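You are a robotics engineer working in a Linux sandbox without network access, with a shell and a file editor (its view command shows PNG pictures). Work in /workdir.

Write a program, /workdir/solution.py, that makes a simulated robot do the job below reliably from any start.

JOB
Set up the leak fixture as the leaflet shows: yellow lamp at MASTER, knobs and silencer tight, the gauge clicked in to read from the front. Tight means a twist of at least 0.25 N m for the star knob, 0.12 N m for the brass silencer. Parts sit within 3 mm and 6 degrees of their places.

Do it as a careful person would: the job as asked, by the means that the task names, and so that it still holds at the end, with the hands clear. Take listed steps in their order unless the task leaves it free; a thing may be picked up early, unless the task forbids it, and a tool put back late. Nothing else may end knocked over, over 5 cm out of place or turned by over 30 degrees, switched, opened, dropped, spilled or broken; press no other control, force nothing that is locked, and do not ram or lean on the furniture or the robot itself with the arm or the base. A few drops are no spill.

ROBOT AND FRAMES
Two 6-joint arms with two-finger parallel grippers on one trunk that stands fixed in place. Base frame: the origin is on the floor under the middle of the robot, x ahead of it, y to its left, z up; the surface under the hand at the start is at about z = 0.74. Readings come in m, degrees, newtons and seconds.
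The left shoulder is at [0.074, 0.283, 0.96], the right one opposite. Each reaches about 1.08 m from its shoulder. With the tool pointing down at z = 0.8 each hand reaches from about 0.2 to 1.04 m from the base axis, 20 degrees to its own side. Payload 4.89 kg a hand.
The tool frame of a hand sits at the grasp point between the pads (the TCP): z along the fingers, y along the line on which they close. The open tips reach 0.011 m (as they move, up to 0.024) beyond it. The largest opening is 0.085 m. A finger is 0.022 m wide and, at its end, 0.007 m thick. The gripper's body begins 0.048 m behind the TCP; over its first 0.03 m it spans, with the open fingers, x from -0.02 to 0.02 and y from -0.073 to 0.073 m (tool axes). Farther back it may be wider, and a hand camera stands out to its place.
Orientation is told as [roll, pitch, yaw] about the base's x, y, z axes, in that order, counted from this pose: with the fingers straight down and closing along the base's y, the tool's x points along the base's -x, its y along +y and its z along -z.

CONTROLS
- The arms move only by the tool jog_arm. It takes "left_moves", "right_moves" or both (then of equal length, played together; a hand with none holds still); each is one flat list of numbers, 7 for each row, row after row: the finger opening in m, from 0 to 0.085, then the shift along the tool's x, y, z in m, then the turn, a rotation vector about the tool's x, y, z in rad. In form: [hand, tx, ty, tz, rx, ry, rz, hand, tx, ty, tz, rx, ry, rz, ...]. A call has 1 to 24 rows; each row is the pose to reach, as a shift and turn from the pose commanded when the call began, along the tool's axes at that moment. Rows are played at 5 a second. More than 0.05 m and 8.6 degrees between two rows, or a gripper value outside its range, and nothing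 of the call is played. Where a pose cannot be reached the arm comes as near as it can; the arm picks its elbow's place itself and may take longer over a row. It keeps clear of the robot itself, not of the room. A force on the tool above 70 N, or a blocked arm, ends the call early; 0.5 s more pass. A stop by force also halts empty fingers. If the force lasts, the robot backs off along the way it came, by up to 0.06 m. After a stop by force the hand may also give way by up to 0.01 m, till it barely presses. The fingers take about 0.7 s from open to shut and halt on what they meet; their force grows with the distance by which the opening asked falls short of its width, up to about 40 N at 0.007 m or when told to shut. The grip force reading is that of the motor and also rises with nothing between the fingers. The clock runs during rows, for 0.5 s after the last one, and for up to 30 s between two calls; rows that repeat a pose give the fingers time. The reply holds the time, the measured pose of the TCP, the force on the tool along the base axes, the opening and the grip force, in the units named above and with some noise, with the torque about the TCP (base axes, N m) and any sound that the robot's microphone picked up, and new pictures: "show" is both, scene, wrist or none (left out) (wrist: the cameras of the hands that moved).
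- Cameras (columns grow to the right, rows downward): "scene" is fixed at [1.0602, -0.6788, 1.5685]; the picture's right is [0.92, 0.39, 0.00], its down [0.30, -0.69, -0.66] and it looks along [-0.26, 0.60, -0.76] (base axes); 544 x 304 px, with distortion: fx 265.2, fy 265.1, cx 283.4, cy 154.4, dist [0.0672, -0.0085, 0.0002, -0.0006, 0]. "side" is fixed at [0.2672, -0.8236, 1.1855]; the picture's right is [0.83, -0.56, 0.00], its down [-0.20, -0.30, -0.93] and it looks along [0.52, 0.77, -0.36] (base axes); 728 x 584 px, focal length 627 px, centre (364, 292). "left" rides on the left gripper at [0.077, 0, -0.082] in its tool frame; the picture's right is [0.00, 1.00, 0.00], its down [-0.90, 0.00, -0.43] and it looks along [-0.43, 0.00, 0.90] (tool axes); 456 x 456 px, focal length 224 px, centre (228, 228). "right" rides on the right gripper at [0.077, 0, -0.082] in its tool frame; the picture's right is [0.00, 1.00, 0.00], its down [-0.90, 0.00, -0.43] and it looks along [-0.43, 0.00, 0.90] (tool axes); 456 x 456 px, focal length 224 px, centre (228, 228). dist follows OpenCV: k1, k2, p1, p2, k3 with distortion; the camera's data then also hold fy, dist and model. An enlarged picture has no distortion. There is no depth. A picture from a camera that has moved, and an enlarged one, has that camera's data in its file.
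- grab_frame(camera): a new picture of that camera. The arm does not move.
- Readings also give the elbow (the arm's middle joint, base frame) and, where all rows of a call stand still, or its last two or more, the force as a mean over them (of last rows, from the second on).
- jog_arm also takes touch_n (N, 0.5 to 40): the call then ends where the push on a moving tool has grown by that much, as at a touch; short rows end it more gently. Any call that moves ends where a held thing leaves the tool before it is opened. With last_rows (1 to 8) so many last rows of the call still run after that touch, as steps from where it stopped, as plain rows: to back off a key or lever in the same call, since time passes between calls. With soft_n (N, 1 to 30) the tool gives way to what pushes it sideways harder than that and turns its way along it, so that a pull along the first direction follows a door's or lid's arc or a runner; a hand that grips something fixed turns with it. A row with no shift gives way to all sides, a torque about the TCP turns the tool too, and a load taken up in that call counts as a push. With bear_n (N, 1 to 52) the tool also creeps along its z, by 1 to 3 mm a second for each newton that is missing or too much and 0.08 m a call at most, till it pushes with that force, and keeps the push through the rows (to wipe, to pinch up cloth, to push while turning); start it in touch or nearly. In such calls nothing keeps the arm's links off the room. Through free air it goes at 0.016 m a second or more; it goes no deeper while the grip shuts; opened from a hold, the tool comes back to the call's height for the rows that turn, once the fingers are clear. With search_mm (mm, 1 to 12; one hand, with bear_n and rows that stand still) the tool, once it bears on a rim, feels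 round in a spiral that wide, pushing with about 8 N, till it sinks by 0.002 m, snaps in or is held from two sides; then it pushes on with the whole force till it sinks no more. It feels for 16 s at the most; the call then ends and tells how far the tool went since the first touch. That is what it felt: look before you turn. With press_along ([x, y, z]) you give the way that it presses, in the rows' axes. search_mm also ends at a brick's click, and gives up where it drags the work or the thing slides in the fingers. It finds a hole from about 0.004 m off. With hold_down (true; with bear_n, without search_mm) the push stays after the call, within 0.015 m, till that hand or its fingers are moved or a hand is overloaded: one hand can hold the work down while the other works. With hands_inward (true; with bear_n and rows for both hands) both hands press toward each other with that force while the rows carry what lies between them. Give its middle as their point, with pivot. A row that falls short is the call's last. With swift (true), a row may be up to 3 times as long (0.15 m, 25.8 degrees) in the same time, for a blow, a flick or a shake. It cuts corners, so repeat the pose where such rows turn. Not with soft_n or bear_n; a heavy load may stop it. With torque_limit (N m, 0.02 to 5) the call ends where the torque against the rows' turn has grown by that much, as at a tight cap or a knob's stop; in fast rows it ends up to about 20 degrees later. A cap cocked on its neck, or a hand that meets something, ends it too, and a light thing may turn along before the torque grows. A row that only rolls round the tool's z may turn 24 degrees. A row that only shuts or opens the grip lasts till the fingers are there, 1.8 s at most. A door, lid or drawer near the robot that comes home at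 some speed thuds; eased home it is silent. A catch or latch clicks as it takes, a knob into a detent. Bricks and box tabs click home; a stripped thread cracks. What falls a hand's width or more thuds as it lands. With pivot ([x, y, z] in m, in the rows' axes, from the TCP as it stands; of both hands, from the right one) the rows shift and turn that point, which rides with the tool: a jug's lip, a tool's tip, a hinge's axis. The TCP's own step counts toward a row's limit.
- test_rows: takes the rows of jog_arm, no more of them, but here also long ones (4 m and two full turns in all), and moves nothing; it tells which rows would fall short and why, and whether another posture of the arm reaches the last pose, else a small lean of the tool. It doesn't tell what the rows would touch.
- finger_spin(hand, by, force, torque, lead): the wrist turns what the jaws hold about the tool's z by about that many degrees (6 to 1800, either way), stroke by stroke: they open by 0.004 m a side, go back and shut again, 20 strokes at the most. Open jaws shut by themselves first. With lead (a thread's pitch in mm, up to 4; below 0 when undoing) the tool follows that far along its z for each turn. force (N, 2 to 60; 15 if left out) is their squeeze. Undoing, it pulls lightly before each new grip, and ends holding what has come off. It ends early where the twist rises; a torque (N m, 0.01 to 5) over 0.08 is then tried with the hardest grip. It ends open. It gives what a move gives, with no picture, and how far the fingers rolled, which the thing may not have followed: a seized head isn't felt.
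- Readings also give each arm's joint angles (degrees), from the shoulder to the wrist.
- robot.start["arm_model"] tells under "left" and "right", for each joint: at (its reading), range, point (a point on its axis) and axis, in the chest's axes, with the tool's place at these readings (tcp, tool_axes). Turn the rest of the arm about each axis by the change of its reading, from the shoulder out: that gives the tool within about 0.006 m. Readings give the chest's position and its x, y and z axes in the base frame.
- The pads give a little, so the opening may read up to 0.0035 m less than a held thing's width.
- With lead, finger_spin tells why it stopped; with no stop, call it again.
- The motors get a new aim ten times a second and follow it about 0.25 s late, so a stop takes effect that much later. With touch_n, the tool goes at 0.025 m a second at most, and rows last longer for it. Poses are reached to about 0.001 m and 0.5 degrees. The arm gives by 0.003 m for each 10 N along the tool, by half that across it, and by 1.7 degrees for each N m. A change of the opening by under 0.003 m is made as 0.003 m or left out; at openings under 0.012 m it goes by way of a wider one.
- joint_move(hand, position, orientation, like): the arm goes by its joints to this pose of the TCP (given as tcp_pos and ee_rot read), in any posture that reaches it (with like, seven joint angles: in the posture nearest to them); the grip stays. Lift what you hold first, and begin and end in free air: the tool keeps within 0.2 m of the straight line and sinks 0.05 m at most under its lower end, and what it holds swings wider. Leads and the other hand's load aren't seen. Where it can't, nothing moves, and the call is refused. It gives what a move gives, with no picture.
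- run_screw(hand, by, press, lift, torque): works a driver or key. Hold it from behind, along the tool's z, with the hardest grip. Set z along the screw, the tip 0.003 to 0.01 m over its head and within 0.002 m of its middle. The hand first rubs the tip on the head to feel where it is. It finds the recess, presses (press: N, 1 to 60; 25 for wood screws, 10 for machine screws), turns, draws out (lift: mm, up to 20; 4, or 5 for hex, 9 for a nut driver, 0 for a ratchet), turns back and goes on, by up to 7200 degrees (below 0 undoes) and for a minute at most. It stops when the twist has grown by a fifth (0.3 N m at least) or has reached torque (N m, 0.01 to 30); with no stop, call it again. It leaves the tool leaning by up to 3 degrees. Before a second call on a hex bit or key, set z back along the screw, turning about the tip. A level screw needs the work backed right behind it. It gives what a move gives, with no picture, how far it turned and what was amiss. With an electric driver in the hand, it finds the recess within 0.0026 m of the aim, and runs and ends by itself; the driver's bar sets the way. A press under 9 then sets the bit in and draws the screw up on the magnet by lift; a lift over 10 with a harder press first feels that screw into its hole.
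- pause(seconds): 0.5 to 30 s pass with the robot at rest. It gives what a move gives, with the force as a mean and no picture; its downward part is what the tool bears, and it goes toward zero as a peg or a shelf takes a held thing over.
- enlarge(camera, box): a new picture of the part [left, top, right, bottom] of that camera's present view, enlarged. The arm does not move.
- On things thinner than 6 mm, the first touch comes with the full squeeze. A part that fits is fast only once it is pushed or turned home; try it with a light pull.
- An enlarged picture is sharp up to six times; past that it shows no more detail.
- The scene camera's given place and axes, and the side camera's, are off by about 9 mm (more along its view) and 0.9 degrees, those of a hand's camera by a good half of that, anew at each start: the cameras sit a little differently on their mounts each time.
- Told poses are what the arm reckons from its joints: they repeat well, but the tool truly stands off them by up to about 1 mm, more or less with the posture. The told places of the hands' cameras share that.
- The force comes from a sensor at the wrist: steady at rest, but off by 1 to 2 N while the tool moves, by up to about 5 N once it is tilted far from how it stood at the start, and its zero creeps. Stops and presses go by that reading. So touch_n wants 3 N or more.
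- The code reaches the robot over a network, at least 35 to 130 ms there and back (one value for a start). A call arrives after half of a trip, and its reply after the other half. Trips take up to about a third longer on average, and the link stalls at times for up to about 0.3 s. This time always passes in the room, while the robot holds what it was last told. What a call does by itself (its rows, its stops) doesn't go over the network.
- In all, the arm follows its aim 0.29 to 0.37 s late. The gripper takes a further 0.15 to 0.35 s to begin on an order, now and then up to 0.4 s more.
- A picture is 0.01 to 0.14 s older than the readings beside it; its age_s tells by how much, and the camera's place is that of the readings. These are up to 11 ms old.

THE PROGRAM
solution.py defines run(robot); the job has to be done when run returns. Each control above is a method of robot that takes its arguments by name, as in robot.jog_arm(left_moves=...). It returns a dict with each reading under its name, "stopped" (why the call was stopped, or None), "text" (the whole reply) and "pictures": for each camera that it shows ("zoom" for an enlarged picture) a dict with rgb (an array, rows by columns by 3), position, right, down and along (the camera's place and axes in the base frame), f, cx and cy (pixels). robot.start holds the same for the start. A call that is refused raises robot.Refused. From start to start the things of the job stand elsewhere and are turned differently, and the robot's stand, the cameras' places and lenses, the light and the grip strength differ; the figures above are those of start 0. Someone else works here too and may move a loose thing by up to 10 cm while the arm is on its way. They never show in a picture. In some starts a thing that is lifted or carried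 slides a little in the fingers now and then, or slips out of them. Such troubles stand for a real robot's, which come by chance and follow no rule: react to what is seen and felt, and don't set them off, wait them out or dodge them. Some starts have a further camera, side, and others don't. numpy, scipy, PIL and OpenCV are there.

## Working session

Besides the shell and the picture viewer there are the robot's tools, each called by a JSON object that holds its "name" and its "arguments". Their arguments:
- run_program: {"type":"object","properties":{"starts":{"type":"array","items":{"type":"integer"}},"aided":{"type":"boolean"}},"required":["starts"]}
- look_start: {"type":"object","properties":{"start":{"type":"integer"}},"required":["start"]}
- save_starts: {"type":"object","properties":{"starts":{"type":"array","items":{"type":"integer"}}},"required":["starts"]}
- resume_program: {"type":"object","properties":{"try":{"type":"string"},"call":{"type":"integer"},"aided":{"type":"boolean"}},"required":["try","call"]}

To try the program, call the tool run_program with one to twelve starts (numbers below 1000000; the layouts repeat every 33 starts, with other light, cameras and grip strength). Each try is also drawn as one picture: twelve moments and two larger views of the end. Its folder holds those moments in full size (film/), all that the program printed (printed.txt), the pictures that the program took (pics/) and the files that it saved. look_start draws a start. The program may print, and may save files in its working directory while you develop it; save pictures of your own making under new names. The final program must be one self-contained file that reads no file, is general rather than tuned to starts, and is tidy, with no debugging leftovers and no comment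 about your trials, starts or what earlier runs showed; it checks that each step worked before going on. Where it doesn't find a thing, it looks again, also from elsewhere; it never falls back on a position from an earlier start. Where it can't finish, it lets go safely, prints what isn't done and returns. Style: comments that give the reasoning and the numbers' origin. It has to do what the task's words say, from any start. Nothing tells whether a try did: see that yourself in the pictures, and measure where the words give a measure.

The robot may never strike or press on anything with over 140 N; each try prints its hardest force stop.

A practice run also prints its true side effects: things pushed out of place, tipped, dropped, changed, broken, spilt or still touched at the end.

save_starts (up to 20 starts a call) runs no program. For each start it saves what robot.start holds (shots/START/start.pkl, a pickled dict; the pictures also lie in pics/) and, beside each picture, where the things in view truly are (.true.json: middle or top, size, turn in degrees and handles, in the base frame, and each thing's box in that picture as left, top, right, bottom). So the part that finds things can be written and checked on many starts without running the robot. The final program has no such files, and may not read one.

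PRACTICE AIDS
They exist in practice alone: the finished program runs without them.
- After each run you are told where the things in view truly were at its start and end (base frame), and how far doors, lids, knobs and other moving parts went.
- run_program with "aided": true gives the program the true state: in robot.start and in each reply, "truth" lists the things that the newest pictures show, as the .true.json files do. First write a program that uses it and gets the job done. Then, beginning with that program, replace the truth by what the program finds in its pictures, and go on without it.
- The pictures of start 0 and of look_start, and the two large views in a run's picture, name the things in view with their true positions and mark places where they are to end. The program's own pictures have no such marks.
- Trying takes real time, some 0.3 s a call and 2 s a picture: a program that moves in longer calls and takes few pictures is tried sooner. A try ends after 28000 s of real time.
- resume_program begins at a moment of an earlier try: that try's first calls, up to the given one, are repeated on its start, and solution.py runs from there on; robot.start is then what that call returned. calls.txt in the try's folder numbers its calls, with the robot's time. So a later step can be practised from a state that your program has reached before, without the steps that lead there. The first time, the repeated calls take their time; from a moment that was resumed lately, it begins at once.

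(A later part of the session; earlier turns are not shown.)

```bash
cd /workdir/dev; ls; wc -l *.py; cat mk; cat r.py
```

```text
a_core.py
b_see.py
ba.py
ba0.json
ba1.json
ba2.py
ba3.py
ba4.py
c_shapes.py
d_find.py
drop.py
e1.py
e2.py
e3.py
e_plan.py
ed.py
f_job.py
fast.py
lib0.py
m.py
mk
mont.py
mount0.pkl
odd
odd2
off.py
ortho.py
probe.py
r.py
replay.py
t1.py
t10.py
t11.py
t12.py
t13.py
t14.py
t15.py
t16.py
t17.py
t18.py
t19.py
t2.py
t20.py
t21.py
t22.py
t23.py
t24.py
t25.py
t26.py
t27.py
t28.py
t29.py
t3.py
t30.py
t31.py
t32.py
t33.py
t4.py
t5.py
t6.py
t7.py
t8.py
t9.py
vt.py
x1.py
x2.py
x3.py
x4.py
x5.py
x6.py
x7.py
x_common.py
z_dev.py
   231 a_core.py
   247 b_see.py
    94 ba.py
    20 ba2.py
    19 ba3.py
    22 ba4.py
    66 c_shapes.py
   360 d_find.py
    26 drop.py
    28 e1.py
    22 e2.py
    19 e3.py
   163 e_plan.py
     4 ed.py
   543 f_job.py
     3 fast.py
    38 lib0.py
    18 m.py
    18 mont.py
    42 off.py
    26 ortho.py
    27 probe.py
    12 r.py
    32 replay.py
    21 t1.py
    10 t10.py
    16 t11.py
     7 t12.py
    33 t13.py
    18 t14.py
    15 t15.py
    24 t16.py
    15 t17.py
    14 t18.py
    14 t19.py
    23 t2.py
    10 t20.py
    20 t21.py
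     8 t22.py
    12 t23.py
    11 t24.py
    18 t25.py
     9 t26.py
    21 t27.py
    53 t28.py
     8 t29.py
     5 t3.py
    16 t30.py
    12 t31.py
     6 t32.py
     4 t33.py
    24 t4.py
    19 t5.py
    11 t6.py
    50 t7.py
    16 t8.py
    30 t9.py
    29 vt.py
    19 x1.py
    21 x2.py
    13 x3.py
    55 x4.py
    20 x5.py
    22 x6.py
    39 x7.py
    48 x_common.py
    63 z_dev.py
  2982 total
#!/bin/bash
cd /workdir/dev; cat a_core.py b_see.py c_shapes.py d_find.py e_plan.py f_job.py z_dev.py $1 > ../solution.py; python3 -m pyflakes ../solution.py 2>/dev/null || python3 -m py_compile ../solution.py; date
RESUME=('025_start18',9); ATTEMPTS=1; del STEPS[10:]
_sg=Arm.set_grip; _t=Job.tighten; ON=[0]
def sg(self,o):
    def show(tag):
        if ON[0]:
            self.robot.grab_frame(camera=self.side)
            t=min([t for t in TRUTH[0] if t['name']=='star knob'],key=lambda t:np.linalg.norm(t['centre']-self.pose[:3,3]))
            print(tag,t['yaw'],t['centre'],'hand',round(yaw_of(self.pose)),round(self.width*1000,1))
    show('before')
    r=_sg(self,o); show('after %d'%(o*1000)); return r
def tg(self,*a): ON[0]=1; _t(self,*a)
Arm.set_grip=sg; Job.tighten=tg
```

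```bash
cd /workdir/dev; cat a_core.py b_see.py
```

```text
from collections import namedtuple
from copy import copy
from functools import cache
from itertools import combinations, product

import cv2
import numpy as np
from scipy.optimize import least_squares
from scipy.spatial.transform import Rotation

MM = 0.001
BENCH = 0.74
UP = np.array([0.0, 0.0, 1.0])


# ---------------------------------------------------------------- poses (4 x 4 matrices)

def shift(x=0.0, y=0.0, z=0.0):
    pose = np.eye(4)
    pose[:3, 3] = x, y, z
    return pose


def turn(axis, degrees):
    i, j = {'x': (1, 2), 'y': (2, 0), 'z': (0, 1)}[axis]
    pose = np.eye(4)
    pose[i, i] = pose[j, j] = np.cos(np.radians(degrees))
    pose[j, i] = np.sin(np.radians(degrees))
    pose[i, j] = -pose[j, i]
    return pose


def twist(vector):
    """Pose from a shift and a rotation vector."""
    pose = shift(*vector[:3])
    pose[:3, :3] = cv2.Rodrigues(np.array(vector[3:6], float))[0]
    return pose


def untwist(pose):
    return np.r_[pose[:3, 3], Rotation.from_matrix(pose[:3, :3]).as_rotvec()]


def apply(pose, points):
    return np.asarray(points) @ pose[:3, :3].T + pose[:3, 3]


def unit(vector):
    return vector / np.linalg.norm(vector)


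def wrap(degrees, period=360):
    return (degrees + period / 2) % period - period / 2


def yaw_of(pose):
    """Heading read off the y axis, which stays level when a hand tilts."""
    return np.degrees(np.arctan2(-pose[0, 1], pose[1, 1]))


def lean_of(pose):
    return np.degrees(np.arccos(np.clip(pose[2, 2], -1, 1)))


def raised(pose, height):
    return shift(z=height) @ pose


def hand_pose(point, yaw, tilt=0.0):
    """Fingers down, turned by yaw, then tilted about their closing line to point ahead."""
    return shift(*point) @ turn('z', yaw) @ turn('y', 180 - tilt)


inv = np.linalg.inv


class Trouble(Exception):
    """A step did not work as planned."""


# ---------------------------------------------------------------- the arms

WIDE = 0.085
CAMERA = shift(0.0766, 0, -0.0818) @ turn('y', -25.44) @ turn('z', 90)


def tip_depth(opening):
    """How far the finger tips reach beyond the TCP (measured by touching the bench)."""
    return np.interp(opening / MM, [0, 6, 20, 37, 48, 58, 70, 85],
                     [23.9, 24.2, 24.1, 22.8, 21.2, 19.2, 16.2, 11.0]) * MM


class Arm:
    # Link lengths from robot.start['arm_model']: upper arm and forearm together, the sideways
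    # offset of the wrist, and the two wrist links.
    LINKS, OFFSET, WRIST, TOOL = 0.817, 0.134, 0.100, 0.242
    STRETCH = 0.811  # leaves the elbow bent by 14 degrees, where the arm still tracks well
    ROLL = 168       # the last joint ends at 175 degrees

    def __init__(self, robot, side):
        self.robot, self.side = robot, side
        self.sign = 1 if side == 'left' else -1
        self.base = np.array([0.06, 0.42 * self.sign, 0.96])
        self.home = hand_pose((0.6, 0.45 * self.sign, 1.04), 0)
        self.plate = None  # the plate's pose as this arm reckons it
        self.mount = np.eye(4)  # how the camera truly sits against its told place
        self.lens = robot.start['pictures'].get(side) or robot.grab_frame(camera=side)['pictures'][side]
        self.read(robot.start)
        self.grip = min(WIDE, self.width)

    def read(self, reply):
        self.reply = reply
        self.pose = shift(*reply[self.side + '_tcp_pos'])
        roll, pitch, yaw = reply[self.side + '_ee_rot']
        self.pose = self.pose @ turn('z', yaw) @ turn('y', pitch) @ turn('x', roll) @ turn('y', 180)
        self.width = reply[self.side + '_width']
        self.force = np.array(reply.get(self.side + '_mean force', reply[self.side + '_contact_force']))
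        self.moment = np.array(reply[self.side + '_moment'])
        log(self)
        return reply['stopped']

    def posture(self, pose):
        """Distance from shoulder to wrist, and the last joint's angle, for one or many poses."""
        along = pose[..., :3, 2]
        wrist = pose[..., :3, 3] - self.TOOL * along - self.base
        radius = np.maximum(np.hypot(wrist[..., 0], wrist[..., 1]), self.OFFSET)
        heading = np.arctan2(wrist[..., 1], wrist[..., 0]) + self.sign * np.arcsin(self.OFFSET / radius)
        across = np.stack([-np.sin(heading), np.cos(heading), 0 * heading], -1)
        ahead = np.cross(along, across)
        ahead /= np.linalg.norm(ahead, axis=-1, keepdims=True)
        wrist = wrist - self.WRIST * ahead + self.sign * self.OFFSET * across
        roll = np.arctan2(-(ahead * pose[..., :3, 1]).sum(-1), -(ahead * pose[..., :3, 0]).sum(-1))
        return np.linalg.norm(wrist, axis=-1), np.degrees(roll)

    def reaches(self, pose, margin=0.0):
        stretch, roll = self.posture(pose)
        return (stretch < self.STRETCH - margin) & (np.abs(roll) < self.ROLL)

    def within_reach(self, pose):
        """The pose, drawn towards the shoulder as far as the arm's length asks."""
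        for _ in range(4):
            excess = self.posture(pose)[0] - self.STRETCH
            if excess <= 0:
                break
            inward = (self.base - pose[:3, 3]) * [1, 1, 0]
            pose = shift(*inward * excess / np.linalg.norm(inward)) @ pose
        return pose

    def line(self, start, goal, step):
        """Poses from start to goal, turning the way round that the last joint allows."""
        swing = wrap(yaw_of(goal) - yaw_of(start))
        roll = self.posture(goal)[1] - self.posture(start)[1]
        swing += 360 * round((roll - swing) / 360)
        first, last = turn('z', -yaw_of(start)) @ start, turn('z', -yaw_of(goal)) @ goal
        first[:3, 3] = last[:3, 3] = 0
        tilt = untwist(inv(first) @ last)
        way = goal[:3, 3] - start[:3, 3]
        angle = np.hypot(swing, np.degrees(np.linalg.norm(tilt)))
        count = int(max(np.linalg.norm(way) / step, angle / 7.5)) + 1
        return [shift(*start[:3, 3] + way * t) @ turn('z', yaw_of(start) + swing * t) @ first @ twist(tilt * t)
                for t in np.arange(1, count + 1) / count]

    def play(self, poses, **options):
        """Runs the poses as rows. Returns why the arm stopped early, or None."""
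        origin = self.pose
        if not options.get('swift'):  # the hand may stand a little off the first row's start
            poses = self.line(origin, poses[0], 0.048)[:-1] + poses
        for at in range(0, len(poses), 23):
            chunk = poses[at:at + 23]
            rows = [float(v) for pose in chunk for v in (self.grip, *untwist(inv(origin) @ pose))]
            try:
                stopped = self.read(self.robot.jog_arm(**{self.side + '_moves': rows}, **options))
            except self.robot.Refused as refusal:
                raise Trouble(f'a move was refused: {refusal}') from refusal
            if stopped:
                return stopped
            origin = chunk[-1]
        return None

    def move(self, *goals, step=0.035, rest=1, **options):
        poses, start = [], self.pose
        for goal in goals:
            poses += self.line(start, goal, step)
            start = goal
        return self.play([self.within_reach(pose) for pose in poses + [start] * rest], **options)

    def settle(self, goal):
        """Trims away the millimetre by which a long move may miss."""
        for _ in range(2):
            error = untwist(inv(self.pose) @ goal)
            if np.linalg.norm(error[:3]) < 0.3 * MM and np.linalg.norm(error[3:]) < 0.005:
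                break
            self.move(goal, rest=2)

        self.grip = float(np.clip(opening, 0, WIDE))
        return self.play([self.pose] * 2)

    def holds(self, width):
        """Whether the shut fingers have a thing this wide between them; the pads give by up to 3.5 mm."""
        note('holds', self.width * 1000, width * 1000, self.reply[self.side + '_grip_force'])
        return max(width - 4.5 * MM, MM) < self.width < width + 2.5 * MM

    def touch(self, goal, force=5.0, step=0.004):
        """Creeps to the goal; tells whether something was met on the way."""
        return bool(self.move(goal, step=step, touch_n=force))

    def bear(self, force, rows=4, way=(0, 0, 0), **options):
        """Presses straight down with this force while going the way, then takes back what the arm has given
        (0.3 mm a newton). Returns what was heard."""
        free = self.force[2]
        self.play([shift(*step) @ self.pose for step in np.linspace(0, way, rows)],
                  bear_n=force, press_along=[float(v) for v in -self.pose[2, :3]], **options)
        heard = self.reply.get('heard') or ''
        self.play([raised(self.pose, 0.3 * MM * max(self.force[2] - free - 2, 0))] * 2)
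        return heard

    def picture(self):
        return View(self.robot.grab_frame(camera=self.side)['pictures'][self.side], self)

    def close_up(self, point, radius):
        """An enlarged picture of the ball of this radius round the point."""
        lens = self.lens
        size = lens['rgb'].shape[0]
        x, y, z = apply(inv(self.pose @ CAMERA @ self.mount), point)
        half = np.clip(lens['f'] * radius * np.linalg.norm([x, y, z]) / z ** 2, size / 12, size / 2)
        u, v = np.clip([lens['cx'] + lens['f'] * x / z, lens['cy'] + lens['f'] * y / z], half, size - half)
        box = [int(u - half), int(v - half), int(u - half) + int(2 * half), int(v - half) + int(2 * half)]
        return View(self.robot.enlarge(camera=self.side, box=box)['pictures']['zoom'], self)


# ---------------------------------------------------------------- seeing: shapes fitted to edges

# Mixes of red, green and blue in which a thing is brighter than what lies round it, with the power to
# which the values are raised first. Blur widens bright things, and 1.45 puts their edges back where they
# belong; a power near 0 compares colours by their ratios, so that shade and shadows drop out.
CHANNELS = {'light': (.33, .34, .33, 1.45), 'dark': (-.33, -.34, -.33, 1.45), 'metal': (1, -1, 0, 1.45),
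            'brass': (1, 0, -1, 1.45), 'pale': (0, 0, 1, 1), 'grey': (1, 0, 0, 1), 'warm': (1, 0, -1, .2),
            'red': (1, -1, 0, .5), 'blue': (-.5, -.5, 1, .2), 'black': (.8, -1, 0, .1),
            'hollow': (-1, 0, 0, 1), 'green': (0, 1, 0, 1)}
BENCH_COLOUR = np.array([0.61, 1, 0.82])

# The bench map: square cells over all that the hands can reach.
CELL, MAP_CORNER, MAP_SIZE = 2 * MM, np.array([0.38, -0.72]), (430, 720)
WHOLE_MAP = np.s_[0:MAP_SIZE[0], 0:MAP_SIZE[1]]
MAP_X, MAP_Y = MAP_CORNER[:, None, None] + CELL * np.indices(MAP_SIZE)


def cell_place(row, column):
    return MAP_CORNER + CELL * np.array([row, column])


def cells(points):
    index = np.rint((np.asarray(points)[..., :2] - MAP_CORNER) / CELL).astype(int)
    return tuple(np.clip(index[..., k], 0, MAP_SIZE[k] - 1) for k in (0, 1))


def disc(radius, z, x=0.0, y=0.0, corners=36):
    angle = np.arange(corners) * 2 * np.pi / corners
    return np.stack([x + radius * np.cos(angle), y + radius * np.sin(angle), z + 0 * angle], 1) * MM


def turned(*profile, **where):
    """A convex turned body from (radius, height) pairs in mm."""
    return np.concatenate([disc(radius, z, **where) for radius, z in profile])


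def box(xs, ys, zs):
    return np.array([(x, y, z) for x in xs for y in ys for z in zs], float) * MM


def hand_blocks(opening):
    """The gripper as convex blocks in the tool frame, measured on side views of it."""
    half, tip = opening / 2 / MM, tip_depth(opening) / MM
    blocks = [box((-20, 20), (-42, 42), (-115, -72)), box((-15, 15), (-24, 24), (-72, -48)),
              box((-55, 40), (-38, 38), (-250, -92)), box((60, 101), (-22, 22), (-128, -90))]
    for side in (-1, 1):
        def block(width, ys, zs):
            return box((-width / 2, width / 2), [side * y for y in ys], zs)
        blocks += [block(22, (half, half + 7), (tip - 38, tip)),
                   block(16, (half + 7, half + 14), (tip - 42, tip - 6)),
                   np.r_[block(28, (half, half + 18), [tip - 39]), block(36, (half, half + 33), [tip - 47]),
                         block(40, (8, 66 + half / 6), [-85])]]
    return blocks


class View:
    """One picture of a hand's camera, with the hand's state when it was taken."""

    def __init__(self, picture, arm):
        self.arm, self.hand, self.opening = arm, arm.pose, arm.width
        self.rgb = picture['rgb'].astype(np.float32)
        self.focal = np.array([picture['f'], picture.get('fy', picture['f'])])
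        self.centre = np.array([picture['cx'], picture['cy']])
        self.told = shift(*picture['position'])
        axes = np.array([picture['right'], picture['down'], picture['along']]).T
        self.told[:3, :3] = Rotation.from_matrix(axes).as_matrix()
        self.zoom = picture['f'] / 224
        self.layers = {}

    def camera(self):
        return self.told @ self.arm.mount

    def pixels(self, points):
        """Where points given in the camera's frame appear."""
        xy = points[..., :2] / np.maximum(points[..., 2:], 0.005)
        return self.centre + self.focal * xy

    def project(self, points):
        return self.pixels(apply(inv(self.camera()), points))

    def from_above(self, image, height, area):
        """The image redrawn on the cells of the bench map, as if all it shows lay at this height."""
        to_camera = inv(self.camera()) @ shift(*cell_place(area[0].start, area[1].start), height)
        lens = np.array([[self.focal[0], 0, self.centre[0] - 0.5], [0, self.focal[1], self.centre[1] - 0.5], [0, 0, 1]])
        warp = lens @ (to_camera[:3, [1, 0, 3]] * [CELL, CELL, 1])
        rows, columns = (np.arange(part.stop - part.start) for part in area)
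        ahead = warp[2, 0] * columns + warp[2, 1] * rows[:, None] + warp[2, 2] > 0.02
        flat = cv2.warpPerspective(image, warp, ahead.shape[::-1], flags=cv2.INTER_LINEAR | cv2.WARP_INVERSE_MAP)
        return flat * ahead

    def colour(self, name):
        """Mask of the unhidden pixels of one colour; the green bench sets white balance and exposure."""
        if 'colours' not in self.layers:
            red, green, blue = self.rgb.transpose(2, 0, 1)
            bench = (green > 1.25 * red) & (green > 1.05 * blue) & (green > 40)
            gain = BENCH_COLOUR / (np.median(self.rgb[bench], 0) if bench.mean() > 0.02 else 125 * BENCH_COLOUR)
            hue, depth, light = cv2.cvtColor(np.float32(self.rgb * gain), cv2.COLOR_RGB2HSV).transpose(2, 0, 1)
            bench = (abs(hue - 152) < 30) & (depth > 0.22) & (light > 0.2)
            self.layers['colours'] = {
                'any': light >= 0, 'bench': bench,
                'blue': (abs(hue - 220) < 25) & (depth > 0.45),
                'red': (abs(wrap(hue - 3)) < 22) & (depth > 0.35),
                'gold': (abs(hue - 46) < 19) & (depth > 0.42) & (light > 0.3),
                'pale': ~bench & (depth < 0.42) & (light > 0.95),
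                'beige': (abs(hue - 52) < 25) & (abs(depth - 0.3) < 0.15) & (light > 0.6),
                'dark': ~bench & (depth < 0.4) & (light < 0.6),
                'black': ~bench & ((depth < 0.3) & (light < 0.95) | (light < 0.3))}
        return np.float32(self.layers['colours'][name]) * self.unhidden()

    def layer(self, channel):
        if channel not in self.layers:
            *mix, power = CHANNELS[channel]
            light = 128 / power * ((self.rgb + 8) / 128) ** power
            self.layers[channel] = cv2.GaussianBlur(light @ np.float32(mix), (0, 0), 0.7)
        return self.layers[channel]

    def unhidden(self):
        """Mask of the pixels that the hand itself does not cover."""
        if 'hand' not in self.layers:
            mask = np.ones(self.rgb.shape[:2], np.uint8)
            for block in hand_blocks(self.opening)[:2] + hand_blocks(self.opening)[4:]:
                corners = np.clip(self.project(apply(self.hand, block)), -2e4, 2e4)
                cv2.fillConvexPoly(mask, cv2.convexHull(np.int32(corners)), 0)
            self.layers['hand'] = cv2.erode(mask, np.ones((2 * int(3 * self.zoom) + 1,) * 2, np.uint8))
        return self.layers['hand']

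    def shows(self, pixels):
        return sample(self.unhidden(), pixels, cv2.INTER_NEAREST, cv2.BORDER_CONSTANT) > 0


def sample(image, pixels, how=cv2.INTER_LINEAR, border=cv2.BORDER_REPLICATE):
    """The image's values at these places (a pixel's middle lies at its index plus a half)."""
    shape = pixels.shape[:-1]
    grid = np.float32(np.clip(pixels, -3e4, 3e4) - 0.5).reshape(shape[0], -1, 2)
    return cv2.remap(image, grid, None, how, borderMode=border).reshape(shape + image.shape[2:])


def outline(view, pose, shape):
    """Points along the outline that a shape would show: (channel, points, outward normals).

    A shape is a list of (channel, convex pieces); the pieces of one entry make one patch of colour.
    A flat piece faces up, or down if it lies below 0."""
    to_camera = inv(view.camera()) @ pose
    for channel, pieces in shape:
        hulls = []
        for piece in pieces:
            piece = piece[apply(to_camera, piece)[:, 2] > 0.03]
            if len(piece) < 3 or np.ptp(piece[:, 2]) == 0 and (inv(to_camera)[2, 3] < piece[0, 2]) != (piece[0, 2] < 0):
                continue  # not in front of the camera, or a flat face seen from behind
            pixels = view.pixels(apply(to_camera, piece))
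            order = cv2.convexHull(np.float32(pixels), returnPoints=False)[:, 0]
            side = np.roll(pixels[order], -1, 0) - pixels[order]
            length = np.linalg.norm(side, axis=1) + 1e-9
            hulls.append((piece[order], pixels[order], side[:, ::-1] * [1, -1] / length[:, None], length))
        for corners, pixels, normals, length in hulls:
            if length.sum() > 20000:
                continue
            run = np.r_[0, np.cumsum(length)]
            at = np.interp(np.arange(0.5, run[-1], 1.5 * view.zoom ** 0.8 + 0.5), run, np.arange(len(run)))
            index, part = at.astype(int), (at % 1)[:, None]
            points = corners[index] * (1 - part) + np.roll(corners, -1, 0)[index] * part
            seen = view.pixels(apply(to_camera, points))
            keep = view.shows(seen) if len(seen) else np.zeros(0, bool)
            for _, others, facing, _ in hulls:
                if others is not pixels:
                    keep &= ((seen @ facing.T) - (others * facing).sum(1)).max(1) > 0.5
            if keep.any():
                yield channel, points[keep], normals[index][keep]


def find_edges(layer, pixels, normals, reach):
    """Where along each normal the layer falls most steeply, and how steeply."""
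    offsets = np.arange(-reach - 1, reach + 1.01, 0.5)
    lines = pixels[:, None] + offsets[:, None] * normals[:, None]
    beside = normals[:, None, ::-1] * [0.8, -0.8]
    profile = sum(sample(layer, lines + k * beside, cv2.INTER_CUBIC) for k in (-1, 0, 1)) / 3
    fall = profile[:, :-2] - profile[:, 2:]
    best = np.argmax(fall[:, 1:-1], 1) + 1
    before, peak, after = (fall[np.arange(len(best)), best + k] for k in (-1, 0, 1))
    fraction = np.clip((before - after) / 2 / np.minimum(before - 2 * peak + after, -1e-6), -1, 1)
    return offsets[best + 1] + fraction / 2, peak * (peak >= np.maximum(before, after))


def fit_edges(views, shape, place, spread, reach):
    """Moves a shape till its outline lies on the pictures' edges.

    place(x) gives the shape's pose and sets whatever else the unknowns x stand for; spread is how far
    each unknown may be expected from 0, and reach how far off (m) the outline may lie at first. One more
    unknown takes up the fraction of a pixel by which glare widens an outline all round.
    Returns x and the share of the outline that was found on an edge."""
    spread = np.array([*spread, 0.5])
    scaled, share = np.zeros(len(spread)), 0.0
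    for scale in (1, 0.7, 0.45, 0.25, 0.12, 0):
        pose, matches, expected = place((scaled * spread)[:-1]), [], 0
        for view in views:
            found = []
            depth = max(apply(inv(view.camera()), pose[:3, 3])[2], 0.05)
            span = np.clip(max(scale * reach, 0.8 * MM) * view.focal[0] / depth, 1.5, 45)
            for channel, points, normals in outline(view, pose, shape):
                pixels = view.project(apply(pose, points))
                offset, steepness = find_edges(view.layer(channel), pixels, normals, span)
                good = steepness > max(2.5, 0.25 * np.percentile(steepness, 80))
                found.append((points[good], (pixels + offset[:, None] * normals)[good], normals[good]))
                expected += len(points)
            if found:
                matches.append((view, span / 5, *map(np.concatenate, zip(*found))))
        count = sum(len(match[2]) for match in matches)
        if count < 8:
            return (scaled * spread)[:-1], 0.0
        weight = np.sqrt(count / 15 / len(matches))  # neighbouring edge points err alike: a picture counts as 15

        def misses(scaled):
            *x, glare = scaled * spread
            pose = place(np.array(x))
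            return np.concatenate([(((view.project(apply(pose, points)) - edges) * normals).sum(1) + glare) / tolerance
                                   for view, tolerance, points, edges, normals in matches] + [weight * scaled])

        solution = least_squares(misses, scaled, loss=soft_loss(len(scaled)), max_nfev=6)
        scaled = solution.x
        share = np.sum(np.abs(solution.fun[:-len(scaled)]) < 2.5) / expected
    place((scaled * spread)[:-1])
    return (scaled * spread)[:-1], share


def soft_loss(priors):
    """Cauchy loss on the edges, so that wrong matches hardly pull; plain squares on the priors."""
    def loss(z):
        rho = np.array([np.log1p(z), 1 / (1 + z), 0 * z])
        rho[0, -priors:], rho[1, -priors:] = z[-priors:], 1
        return rho
    return loss


def fit_pose(views, shape, guess, spread, reach, pivot=np.eye(4)):
    """Fits a pose near the guess; spread is in mm and degrees about the guess's own axes (0: fixed)."""
    spread = np.array(spread) * np.repeat([MM, np.pi / 180], 3)
    free = spread > 0

    def place(x):
        vector = np.zeros(6)
        vector[free] = x
        return guess @ pivot @ twist(vector) @ inv(pivot)

    x, share = fit_edges(views, shape, place, spread[free], reach)
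    return place(x), share
```

```bash
cd /workdir/dev; cat c_shapes.py d_find.py
```

```text
# ---------------------------------------------------------------- the kit (mm, measured in close-ups)

def ring_pieces(count=24):
    section = [(24.4, 0.8), (25.2, 0), (28.7, 0), (29.5, 0.8), (29.5, 4.2), (28.7, 5), (25.2, 5), (24.4, 4.2)]
    cuts = np.stack([disc(radius, z, corners=2 * count) for radius, z in section], 1)
    return [np.concatenate([cuts[(2 * k + j) % (2 * count)] for j in range(3)]) for k in range(count)]


# Each part's frame lies in the middle of its underside. The gauge's x points to the top of its dial.
LOBES = [turned((5.8, 10.5), (5.8, 21.4), (3.2, 24), x=x, y=y, corners=16) for x, y, _ in disc(14, 0, corners=6) / MM]
LAMP_BODY, LENS = turned((18.5, 0), (18.5, 23), (17.6, 24)), ('pale', [disc(13.8, 23.5)])
BAR_BODY = box(range(-128, 129, 16), (-14, 14), (0, 14))
HEXAGON = apply(turn('z', 30), turned((11.6, 6), (11.6, 17.5), corners=6))
UNDER = -0.01  # the height of a flat face that looks down; it shows when a part has fallen over
SHAPES = {
    'nest': [('warm', [turned((29, 6), (29, 18)), turned((23.7, 18), (23.7, 28.5), (22.8, 29.5)), turned((14.6, 0), (14.6, 6))]),
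             ('light', [disc(14.4, UNDER)])],
    'ring': [('red', ring_pieces())],
    'yellow lamp': [('warm', [LAMP_BODY]), LENS],
    'black lamp': [('black', [LAMP_BODY]), LENS],
    'bell': [('blue', [turned((29, 25), (29, 30))]), ('grey', [disc(8, 36), disc(29, UNDER)]), ('hollow', [disc(24.5, UNDER)])],
    'bar': [('black', [BAR_BODY]), ('dark', [disc(5, 14, x=-112), disc(5, 14, x=112)])],
    'knob': [('red', LOBES + [turned((16.3, 10.5), (16.3, 21.4), (13.7, 24))]), ('green', [disc(9, UNDER)])],
    'gauge': [('black', [turned((21, 22), (21, 41), (20.2, 42))]), ('light', [disc(18.9, 42), disc(3.5, UNDER)])],
    'silencer': [('warm', [turned((6, 0), (6, 6)), HEXAGON, turned((8.8, 17.5), (6, 37), (5, 38))])],
    'holder': [('light', [box((-60, 60), (-25, 25), (0, 20))])],
}

# The plate's frame lies in the middle of its top face, x to the back and y towards MASTER and GAUGE.
PLATE_TOP = BENCH + 22 * MM
PLATE = [('metal', [box((-50, 50), (-215, 215), [0])]),
         ('dark', [turned((4, 0), (3.8, 0.8), x=x, y=y, corners=16) for x in (-38, 38) for y in (-203, 203)]),
         ('brass', [box((-47.5, -33.5), (17, 73), [0]), turned((9, 0), (9, 22), y=175)])]
PLATE_BODY = [box((-50, 50), (-215, 215), (-22, 0)), box((50, 64), (-214, -196), (-22, -4)),  # with the hose's nipple
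              disc(9, 22, y=175), disc(11, 12, y=-175),                                       # coupler and port
              *[disc(radius, z, y=y) for radius, z in ((8, 53), (4, 74)) for y in (-112, 112)]]  # posts and studs

# The light strips on the open fingers' sides, in the tool frame, as far as they have dark all round them.
STRIPS = [('light', [box([11], (44 * side, 49.1 * side), (-26.7, 1)) for side in (-1, 1)])]

# width: between the pads; floor: lowest the finger tips may go, so that they clear what the part stands on or
# goes into; entry: how deep it goes onto or into its place; levels: where it may stand above the bench
# (on the seal rest, in the holder); corners: its symmetry, 0 for round.
Kind = namedtuple('Kind', 'width height floor entry levels corners colour')
KINDS = {
    'nest': Kind(58, 29.5, 8, 6, [0], 0, 'beige'),
    'ring': Kind(5, 5, 0.6, 11.5, [12, 0], 0, 'red'),
    'yellow lamp': Kind(37, 26, 13, 11.5, [0], 0, 'gold'),
    'black lamp': Kind(37, 26, 13, 11.5, [0], 0, 'dark'),
    'bell': Kind(58, 36, 8, 21, [0], 0, 'blue'),
    'bar': Kind(28, 14, 1.5, 21, [0], 2, 'dark'),
    'knob': Kind(37, 24, 9, 6.5, [0], 6, 'red'),
    'gauge': Kind(42, 42, 21, 14, [6, 0], 0, 'dark'),
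    'silencer': Kind(22, 38, 7.5, 5.5, [14, 0], 6, 'gold'),
}
FLAT = ('ring', 'bar')  # either face of these may be up

# The leaflet's steps: what goes where (y and z on the plate). Each height is that of the stack below it.
STEPS = [('nest', 45, -6), ('nest', -45, -6), ('ring', -45, 12), ('ring', 45, 12),
         ('yellow lamp', 45, 12), ('black lamp', -45, 12), ('bell', 45, 17), ('bell', -45, 17),
         ('bar', 0, 53), ('knob', 112, 67), ('knob', -112, 67), ('gauge', 175, 8), ('silencer', -175, 6)]

# Pitch and travel from the first bite to the seat (mm), and the twist that counts as tight (N m).
Thread = namedtuple('Thread', 'pitch travel tight')
THREADS = {'knob': Thread(1.25, 5.8, 0.25), 'silencer': Thread(1.25, 3.6, 0.12)}

# ---------------------------------------------------------------- finding things by their colours

def band(inner, outer):
    return lambda x, y: (np.hypot(x, y) >= inner) & (np.hypot(x, y) <= outer)


def frame(length, width, inner=None):
    """A rectangle, or only the rim that lies more than `inner` outside of it (10 mm wide)."""
    def inside(x, y, grow):
        return (abs(x) <= length / 2 + grow) & (abs(y) <= width / 2 + grow)
    return lambda x, y: inside(x, y, 0) if inner is None else inside(x, y, inner + 10) & ~inside(x, y, inner)


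# What each thing looks like from above: (colour, height over the bench in mm, zone, share of the zone
# that has this colour). A share below 0 stands for the part of the zone that has any other colour.
LOOKS = {
    'plate': [('bench', 22, frame(96, 426), -0.95), ('pale', 22, frame(96, 426), 0.6),
              ('bench', 10, frame(100, 430, 10), 0.8), ('gold', 22, lambda x, y: frame(22, 56)(x + 40, y - 45), 0.3)],
    'holder': [('bench', 20, frame(116, 46), -0.95), ('pale', 20, frame(116, 46), 0.6),
               ('bench', 10, frame(120, 50, 5), 0.7)],
    'bar': [('black', 12, frame(250, 22), 0.9), ('black', 7, frame(256, 28, 5), -0.9)],
    'bell': [('blue', 29, band(11, 26), 0.9), ('blue', 29, band(33, 39), -0.9)],
    'nest': [('pale', 22, band(0, 26), 0.9), ('pale', 18, band(35, 41), -0.85)],
    'ring': [('red', 14, band(25, 29.5), 0.7), ('red', 14, band(0, 18), -0.95)],
    'knob': [('red', 21, band(0, 15), 0.95), ('red', 21, band(25, 31), -0.9)],
    'yellow lamp': [('gold', 20, band(14, 19), 0.7), ('pale', 25, band(4, 11), 0.7), ('gold', 15, band(27, 33), -0.9)],
    'black lamp': [('black', 22, band(15, 19), 0.6), ('pale', 25, band(4, 11), 0.7), ('black', 15, band(27, 33), -0.8)],
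    'gauge': [('pale', 45, band(0, 16), 0.8), ('black', 35, band(19, 25), 0.3), ('pale', 40, band(20, 24), -0.6)],
    'silencer': [('gold', 24, band(0, 8), 0.7), ('gold', 24, band(24, 30), -0.9)],
}
LIKELY = 0.6  # a thing in plain view scores about 1, the bare bench 0
YAWS = {'plate': range(-12, 13, 2), 'holder': range(0, 180, 10), 'bar': range(0, 180, 4)}


def likeness(views, name, area):
    """How well the thing's looks fit at each cell of the area (0 to about 1), and at which yaw."""
    layers = [[sum(view.from_above(view.colour(which), BENCH + height * MM, area) for view in views)
               for which in (colour, 'any')] for colour, height, _, _ in LOOKS[name]]
    reach = {'plate': 120, 'bar': 74, 'holder': 42}.get(name, 21)
    x, y = np.mgrid[-reach:reach + 1, -reach:reach + 1] * CELL / MM
    scores, yaws = [], YAWS.get(name, [0])
    for yaw in yaws:
        cos, sin = np.cos(np.radians(yaw)), np.sin(np.radians(yaw))
        score = 1
        for (_, _, zone, share), (coloured, seen) in zip(LOOKS[name], layers):
            kernel = np.float32(zone(x * cos + y * sin, y * cos - x * sin))
            hits = (coloured if share > 0 else seen - coloured) / np.maximum(seen, 0.5)
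            hits, seen = (cv2.filter2D(image, -1, kernel / kernel.sum(), borderType=cv2.BORDER_CONSTANT)
                          for image in (hits, np.minimum(seen, 1)))
            ratio = hits / np.maximum(seen, 0.7) / abs(share)
            score = score * np.minimum(ratio, 0.8 + 0.2 * ratio)
        scores.append(score)
    return np.max(scores, 0), np.array(yaws)[np.argmax(scores, 0)]


def area_round(point, radius):
    (top, bottom), (left, right) = cells([point[:2] - radius, point[:2] + radius])
    return np.s_[top:bottom + 1, left:right + 1]


def paint(image, points, value, grow=0.0):
    """Fills the cells under a convex body, and `grow` beyond it."""
    corners = cv2.convexHull(np.int32((points[:, 1::-1] - MAP_CORNER[::-1]) / CELL * 8))
    cv2.fillConvexPoly(image, corners, value, shift=3)
    if grow:
        cv2.polylines(image, [corners], True, value, int(2 * grow / CELL), shift=3)


def widened(image, radius):
    size = 2 * int(round(radius / CELL)) + 1
    return cv2.dilate(image, cv2.getStructuringElement(cv2.MORPH_ELLIPSE, (size, size)))


class Thing:
    def __init__(self, name, pose):
        self.name, self.pose, self.loose = name, pose, True

    def pieces(self):
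        return [apply(self.pose, piece) for _, pieces in SHAPES[self.name] for piece in pieces]

    def points(self):
        return np.concatenate(self.pieces())

    def middle(self):
        return apply(self.pose, [0, 0, KINDS[self.name].height * MM / 2 if self.name in KINDS else 0])

    def radius(self):
        return np.linalg.norm(self.points() - self.middle(), axis=1).max()

    def is_over(self, seat, height, lean):
        """Whether it is within 3 mm of the seat sideways, and within this height and lean of it."""
        x, y, z = self.middle() - Thing(self.name, seat).middle()
        turned = wrap(yaw_of(self.pose) - yaw_of(seat), 180) if self.name == 'bar' else 0
        return np.hypot(x, y) < 3 * MM and abs(z) < height and lean_of(self.pose) < lean and abs(turned) < 3


class Bench:
    """Where everything is: the plate, the parts, and the heights of whatever else stands on the bench."""

    MARGINS = (2 * MM, 5 * MM, 9 * MM, 14 * MM)

    def __init__(self, views, plate):
        self.plate, self.things = [apply(plate, piece) for piece in PLATE_BODY], []
        # A column is solid up to the first level at which some camera sees the green bench through it.
        levels = np.array([2, 7, 13, 21, 31, 44, 60, 80, 105, 135, 170, 215, 270]) * MM
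        self.clutter, solid = np.zeros(MAP_SIZE, np.float32), np.ones(MAP_SIZE, bool)
        greens = [cv2.erode(view.colour('bench'), np.ones((2, 2))) for view in views]
        for level, above in zip(levels, levels[1:]):
            for view, green in zip(views, greens):
                solid &= view.from_above(green, BENCH + level, WHOLE_MAP) < 0.9
            self.clutter[solid] = above
        top = np.zeros(MAP_SIZE, np.uint8)
        cv2.fillConvexPoly(top, cv2.convexHull(cv2.findNonZero(
            cv2.erode(np.uint8(self.clutter == 0), np.ones((15, 15))))), 1)
        self.clutter *= widened(top, 0.014)
        self.explain(self.plate[0], 0)
        # The box, the bin and the leaflet are both tall and wide; no part is looked for on them.
        bulky = widened(1 - widened(np.uint8(self.clutter < 0.07), 0.04), 0.04)
        self.open = (1 - widened(1 - top, 0.03)) & (1 - bulky) & (np.hypot(MAP_X - 0.06, abs(MAP_Y) - 0.42) < 1.06)

    def explain(self, points, level):
        """Takes a known thing, with the strip of bench that it hides, out of the clutter."""
        cap = np.ones(MAP_SIZE, np.float32)
        paint(cap, points, level, 0.014)
        np.minimum(self.clutter, cap, out=self.clutter)

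    def search(self, views, name, part=None, radius=0.12):
        """The likeliest place for one more thing of this name, or for a known part that has moved by up to the
        radius, and how likely it is."""
        free, area = self.open.copy(), WHOLE_MAP
        if part:
            x, y, _ = part.middle()
            free &= np.hypot(MAP_X - x, MAP_Y - y) < radius
            area = area_round(part.middle(), radius + part.radius() + 0.02)
        for piece in self.plate[:2]:
            paint(free, piece, 0, 4 * MM)
        for thing in self.things:
            if thing is not part and {thing.name, name} not in ({'holder', 'gauge'}, {'holder', 'silencer'}):
                paint(free, thing.points(), 0, 0.015 if thing.name == name else 4 * MM)
        score, yaws = likeness(views, name, area)
        score *= free[area]
        row, column = np.unravel_index(score.argmax(), score.shape)
        level = KINDS[name].levels[0] * MM if name in KINDS else 0
        place = cell_place(row + area[0].start, column + area[1].start)
        return shift(*place, BENCH + level) @ turn('z', yaws[row, column]), score[row, column]

    def refresh(self, view, but=None):
        """Follows the loose things that are no longer where this picture should show them."""
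        for thing in self.things:
            if thing.loose and thing.name in KINDS and thing is not but and view.shows(view.project(thing.points())).mean() > 0.7:
                there = self.search([view], thing.name, thing, 0.01)[1]
                pose, score = self.search([view], thing.name, thing) if there < 0.4 else (None, 0)
                if score > max(LIKELY, 2 * there):
                    note('moved', thing.name, thing.pose[:3, 3], pose[:3, 3], there, score)
                    thing.pose = pose

    def stray(self, view, part, near, radius, mistakes=()):
        """The middle of a patch of the part's colour that no other thing accounts for, the nearer the better.
        It is given at the height of `near`; None if there is no such patch within the radius."""
        colour = KINDS[part.name].colour
        known = [apply(view.arm.plate, piece) for piece in PLATE[2][1] if colour == 'gold']
        known += [thing.points() for thing in self.things
                  if thing is not part and (KINDS[thing.name].colour if thing.name in KINDS else 'beige') == colour]
        mask = view.colour(colour)
        for points in known:
            if apply(inv(view.camera()), points)[:, 2].min() > 0.03:
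                hull = cv2.convexHull(np.int32(view.project(points)))
                cv2.polylines(cv2.fillConvexPoly(mask, hull, 0), [hull], True, 0, 7)
        patches = view.from_above(cv2.erode(mask, np.ones((2, 2))), near[2], WHOLE_MAP) * self.open
        for place in mistakes:
            patches[area_round(place, 0.03)] = 0
        blur = 0.7 * part.radius() + 5 * MM
        area = cv2.GaussianBlur(np.float32(patches), (0, 0), blur / CELL) * 2 * np.pi * blur ** 2
        distance = np.hypot(MAP_X - near[0], MAP_Y - near[1])
        peaks = (area == widened(area, 0.006)) & (area > 1e-4) & (distance < radius)  # the silencer shows 4 cm2
        best = np.unravel_index(np.argmax(peaks * np.minimum(area, 5e-4) / (distance + 0.03)), MAP_SIZE)
        return np.array([*cell_place(*best), near[2]]) if peaks.any() else None

    def put(self, thing, pose):
        """Enters a thing where it has been found. The clutter there was the thing itself, unless it came later."""
        thing.pose = pose
        points = apply(pose, disc(18, 0)) if thing.name == 'silencer' else thing.points()  # it may be lying
        if thing not in self.things or np.mean(self.clutter[cells(thing.points())] > 0) > 0.7:
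            self.explain(points, pose[2, 3] - BENCH if thing.name == 'ring' else 0)
        if thing not in self.things:
            self.things.append(thing)
        return thing

    def heights(self, *without):
        """Height maps of all but these parts, widened by each of the margins."""
        pieces = self.plate + [piece for thing in self.things if thing not in without for piece in thing.pieces()]
        heights = np.full(MAP_SIZE, BENCH, np.float32)
        for piece in sorted(pieces, key=lambda piece: piece[:, 2].max()):
            paint(heights, piece, piece[:, 2].max())
        return [widened(np.maximum(heights, self.clutter + BENCH), margin) for margin in self.MARGINS]

    def free_spot(self, part):
        """The roomiest place within easy reach of both hands."""
        taken = np.uint8(self.heights(part)[0] > BENCH + 3 * MM)
        if part.name == 'bar':
            taken = cv2.dilate(taken, np.ones((1, int(0.23 / CELL))))
        room = cv2.distanceTransform(1 - taken, cv2.DIST_L2, 5) * CELL
        score = np.minimum(room, 0.1) - 0.15 * np.hypot(MAP_X - 0.66, MAP_Y)
        score[(MAP_X < 0.52) | (np.hypot(MAP_X - 0.06, abs(MAP_Y) + 0.42) > 0.87)] = -1
        return shift(*cell_place(*np.unravel_index(score.argmax(), MAP_SIZE)), BENCH)


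# ---------------------------------------------------------------- measuring by outlines

def fit_plate_and_mount(arm, views, guess):
    """Sets how the arm's camera truly sits and where the plate is. Returns the share of its outline found.

    Errors of the mount turn with the hand while the plate stays, so views from all round tell the two apart.
    The fingers then fix the camera's place exactly, and it is left only to turn about them."""
    bare = copy(views[-1])
    bare.layers = {'hand': np.ones(bare.rgb.shape[:2], np.uint8)}
    # The mounts are off by about 5 mm and half a degree. The plate's height is freed once the camera's place is known.
    for leeway, height, reach in ((0.005, 1e-6, 0.02), (1e-6, 0.001, 0.004)):
        mount = arm.mount
        pivot = shift(*apply(inv(CAMERA @ mount), np.concatenate(STRIPS[0][1]).mean(0)))

        def plate(x):
            arm.mount = mount @ pivot @ twist(x[4:]) @ inv(pivot)
            return guess @ twist([*x[:3], 0, 0, x[3]])

        def fingers(x):
            arm.mount = mount @ shift(*x)
            return bare.hand

        x, share = fit_edges(views, PLATE, plate, [0.01, 0.01, height, 0.02] + [leeway] * 3 + [0.01] * 3, reach)
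        guess = arm.plate = plate(x)
        mount = arm.mount
        note('fingers', *fit_edges([bare], STRIPS, fingers, [0.002] * 3, 0.0025))
        for view in views:
            view.layers.pop('hand', None)
    return share


# The share of its outline that a true fit finds: of any thing, of a fallen part that is let take any pose,
# and of a part that stands free on the bench.
SURE, PLAIN, CLEAR = 0.45, 0.5, 0.68


def lying(place, yaw, kind):
    """The pose of a part that lies on its side with its middle over the place."""
    return shift(*place[:2], BENCH + kind.width * MM / 2) @ turn('z', yaw) @ turn('y', 90) @ shift(z=-kind.height * MM / 2)


def best_fit(view, name, guesses, spread, reach=0.006):
    """Fits from each guess, and the best of them once more."""
    pose, _ = max((fit_pose([view], SHAPES[name], guess, spread, reach) for guess in guesses), key=lambda fit: fit[1])
    return fit_pose([view], SHAPES[name], pose, spread, reach / 2)


def spun(pose, kind):
    """A six-cornered outline is only found from a guess that is turned nearly right."""
    return [pose @ turn('z', yaw) for yaw in ((0, 20, 40) if kind.corners == 6 else [0])]


def standing_pose(view, part):
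    """How a part stands on the bench near where it is thought to be, and the share of its outline found."""
    kind, (x, y, _) = KINDS[part.name], part.middle()
    yaw = yaw_of(part.pose) if part.name == 'bar' else 0
    guesses = [pose for level in kind.levels for pose in spun(shift(x, y, BENCH + level * MM) @ turn('z', yaw), kind)]
    pose, share = best_fit(view, part.name, guesses, (5, 5, 0, 0, 0, 10 * bool(kind.corners)))
    return (with_dial(view, pose) if part.name == 'gauge' else pose), share


def fallen_pose(views, name, spots):
    """How a part lies, in whatever way and on whatever it has fallen, and the share of its outline found.
    The spots lie on each view's ray to the middle of its colour."""
    kind = KINDS[name]
    rays = [unit(spot - view.camera()[:3, 3]) for view, spot in zip(views, spots)]
    across = [np.eye(3) - np.outer(ray, ray) for ray in rays]
    meeting = np.linalg.solve(sum(across), sum(part @ spot for part, spot in zip(across, spots)))
    shape = SHAPES[name]
    middle = shift(z=np.mean([limit(np.concatenate(shape[0][1])[:, 2]) for limit in (np.min, np.max)]))
    if name == 'bar':  # flat, with one end propped up, leaning, or on its narrow side
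        attitudes = [turn('z', yaw) @ turn(*tilt) for yaw in range(0, 180, 6)
                     for tilt in (('y', 0), ('y', 12), ('y', -12), ('x', 45), ('x', -45), ('x', 90))]
    else:
        leans = [(0, 0), (0, 180), *product(range(0, 360, 45), (25, 60) if name == 'ring' else (40, 90, 140))]
        attitudes = [turn('z', yaw) @ turn('y', lean) @ turn('z', spin) for yaw, lean in leans
                     for spin in ((0, 30) if kind.corners else [0]) if lean < 180 or name != 'ring']

    def fit(guess, reach):
        return fit_pose(views, shape, guess, (5, 5, 5, 3 if name == 'bar' else 15, 15, 15 * bool(kind.corners)), reach, middle)

    def lowest(pose):
        return min(Thing(name, pose).points()[:, 2].min(), apply(pose, kind.height * MM * UP)[2])

    def rated(pose):
        """Each picture is allowed a millimetre of error of its own. Of two fits that both lie on edges,
        the one that explains more of them is the true one."""
        share = np.mean([fit_pose([view], shape, pose, (1, 1, 1, 0, 0, 0), 0.002)[1] for view in views])
        points = sum(len(points) for view in views for _, points, _ in outline(view, pose, shape))
        return (share - 0.4) * points if lowest(pose) > BENCH - 5 * MM else -np.inf, share, pose

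    # What is seen of a part is its near side, so its middle may lie well behind where the rays meet.
    fits = [fit(shift(*meeting + depth * unit(sum(rays))) @ attitude @ inv(middle), 0.009)
            for attitude in attitudes for depth in (0, 0.016)]
    fits.sort(key=lambda fit: -fit[1] if lowest(fit[0]) > BENCH - 0.02 else 0)
    poses = [fit(pose, 0.005)[0] for pose, _ in fits[:5]]
    if name not in FLAT:  # an outline hardly tells one end from the other
        poses += [fit(pose @ middle @ turn('x', 180) @ inv(middle), 0.005)[0] for pose in poses]
    _, share, pose = max(map(rated, poses), key=lambda rating: rating[0])
    if lean_of(pose) < 5:
        pose = shift(*(pose @ middle)[:3, 3]) @ turn('z', yaw_of(pose)) @ inv(middle)
    for level in (PLATE_TOP, *(BENCH + level * MM for level in kind.levels)):  # a surer height than the pictures give
        if abs(level - max(lowest(pose), BENCH)) < 3 * MM:
            pose = shift(*sum(rays) * (level - lowest(pose)) / sum(rays)[2]) @ pose
    return (with_dial(views[-1], pose) if name == 'gauge' else pose), share


def slid_on_bench(view, part):
    """The part's pose measured anew, if it has only been shifted and turned a little about the upright.
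    Its distance from the camera is let go by a millimetre or two for the fit, but not taken over."""
    middle, ray = shift(*part.middle()), unit(part.middle() - view.camera()[:3, 3])

    def place(x):
        return shift(*ray * x[3]) @ middle @ twist([x[0], x[1], 0, 0, 0, x[2]]) @ inv(middle) @ part.pose

    turns = KINDS[part.name].corners or lean_of(part.pose) > 30
    x, share = fit_edges([view], SHAPES[part.name], place, [0.002, 0.002, 0.03 if turns else 1e-6, 0.001], 0.004)
    return place([*x[:3], 0]), share


def aloft(name):
    """A part's shape as seen off the bench: there it casts no close shadow, and the bar's holes show what is behind."""
    return [('dark' if channel == 'black' else channel, pieces) for channel, pieces in SHAPES[name] if channel != 'dark']


def held_pose(view, part):
    """How a held part truly sits. Flat pads only let it move in their own plane; but as they shut, a part with
    corners may turn, and the ring may roll on its wall."""
    hand, part_in_hand = view.hand, inv(view.hand) @ part.pose

    def place(x):
        return hand @ twist([*x[:5], 0]) @ part_in_hand @ twist([0, 0, 0, 0, 0, x[5]])

    sideways, roll = (0.003, 0.1) if part.name == 'ring' else (0.0007, 1e-5)
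    spin = 0.2 if KINDS[part.name].corners == 6 else 1e-5
    x, share = fit_edges([view], aloft(part.name), place, [0.003, sideways, 0.003, roll, 0.04, spin], 0.007)
    return place([*x[:5], 0]), share


def apparent_shift(view, part, pose):
    """How far (m) the part would be seen to move if it went to this pose. A picture tells little along its rays."""
    points = part.points()
    before, after = view.project(points), view.project(apply(pose @ inv(part.pose), points))
    depth = apply(inv(view.camera()), points)[:, 2]
    return np.max(np.linalg.norm(after - before, axis=1) * depth / view.focal[0] * view.shows(before))


def with_dial(view, pose):
    """The gauge's pose turned to its dial. The red needle rests on 0, 135 degrees to the left of the top."""
    rays = np.stack([disc(radius, 42, corners=360) for radius in np.arange(7, 15, 0.5)])
    redness = sample(view.layer('red'), view.project(apply(pose, rays))).mean(0)
    return pose @ turn('z', np.argmax(sum(np.roll(redness, k) for k in range(-2, 3))) - 135)
```

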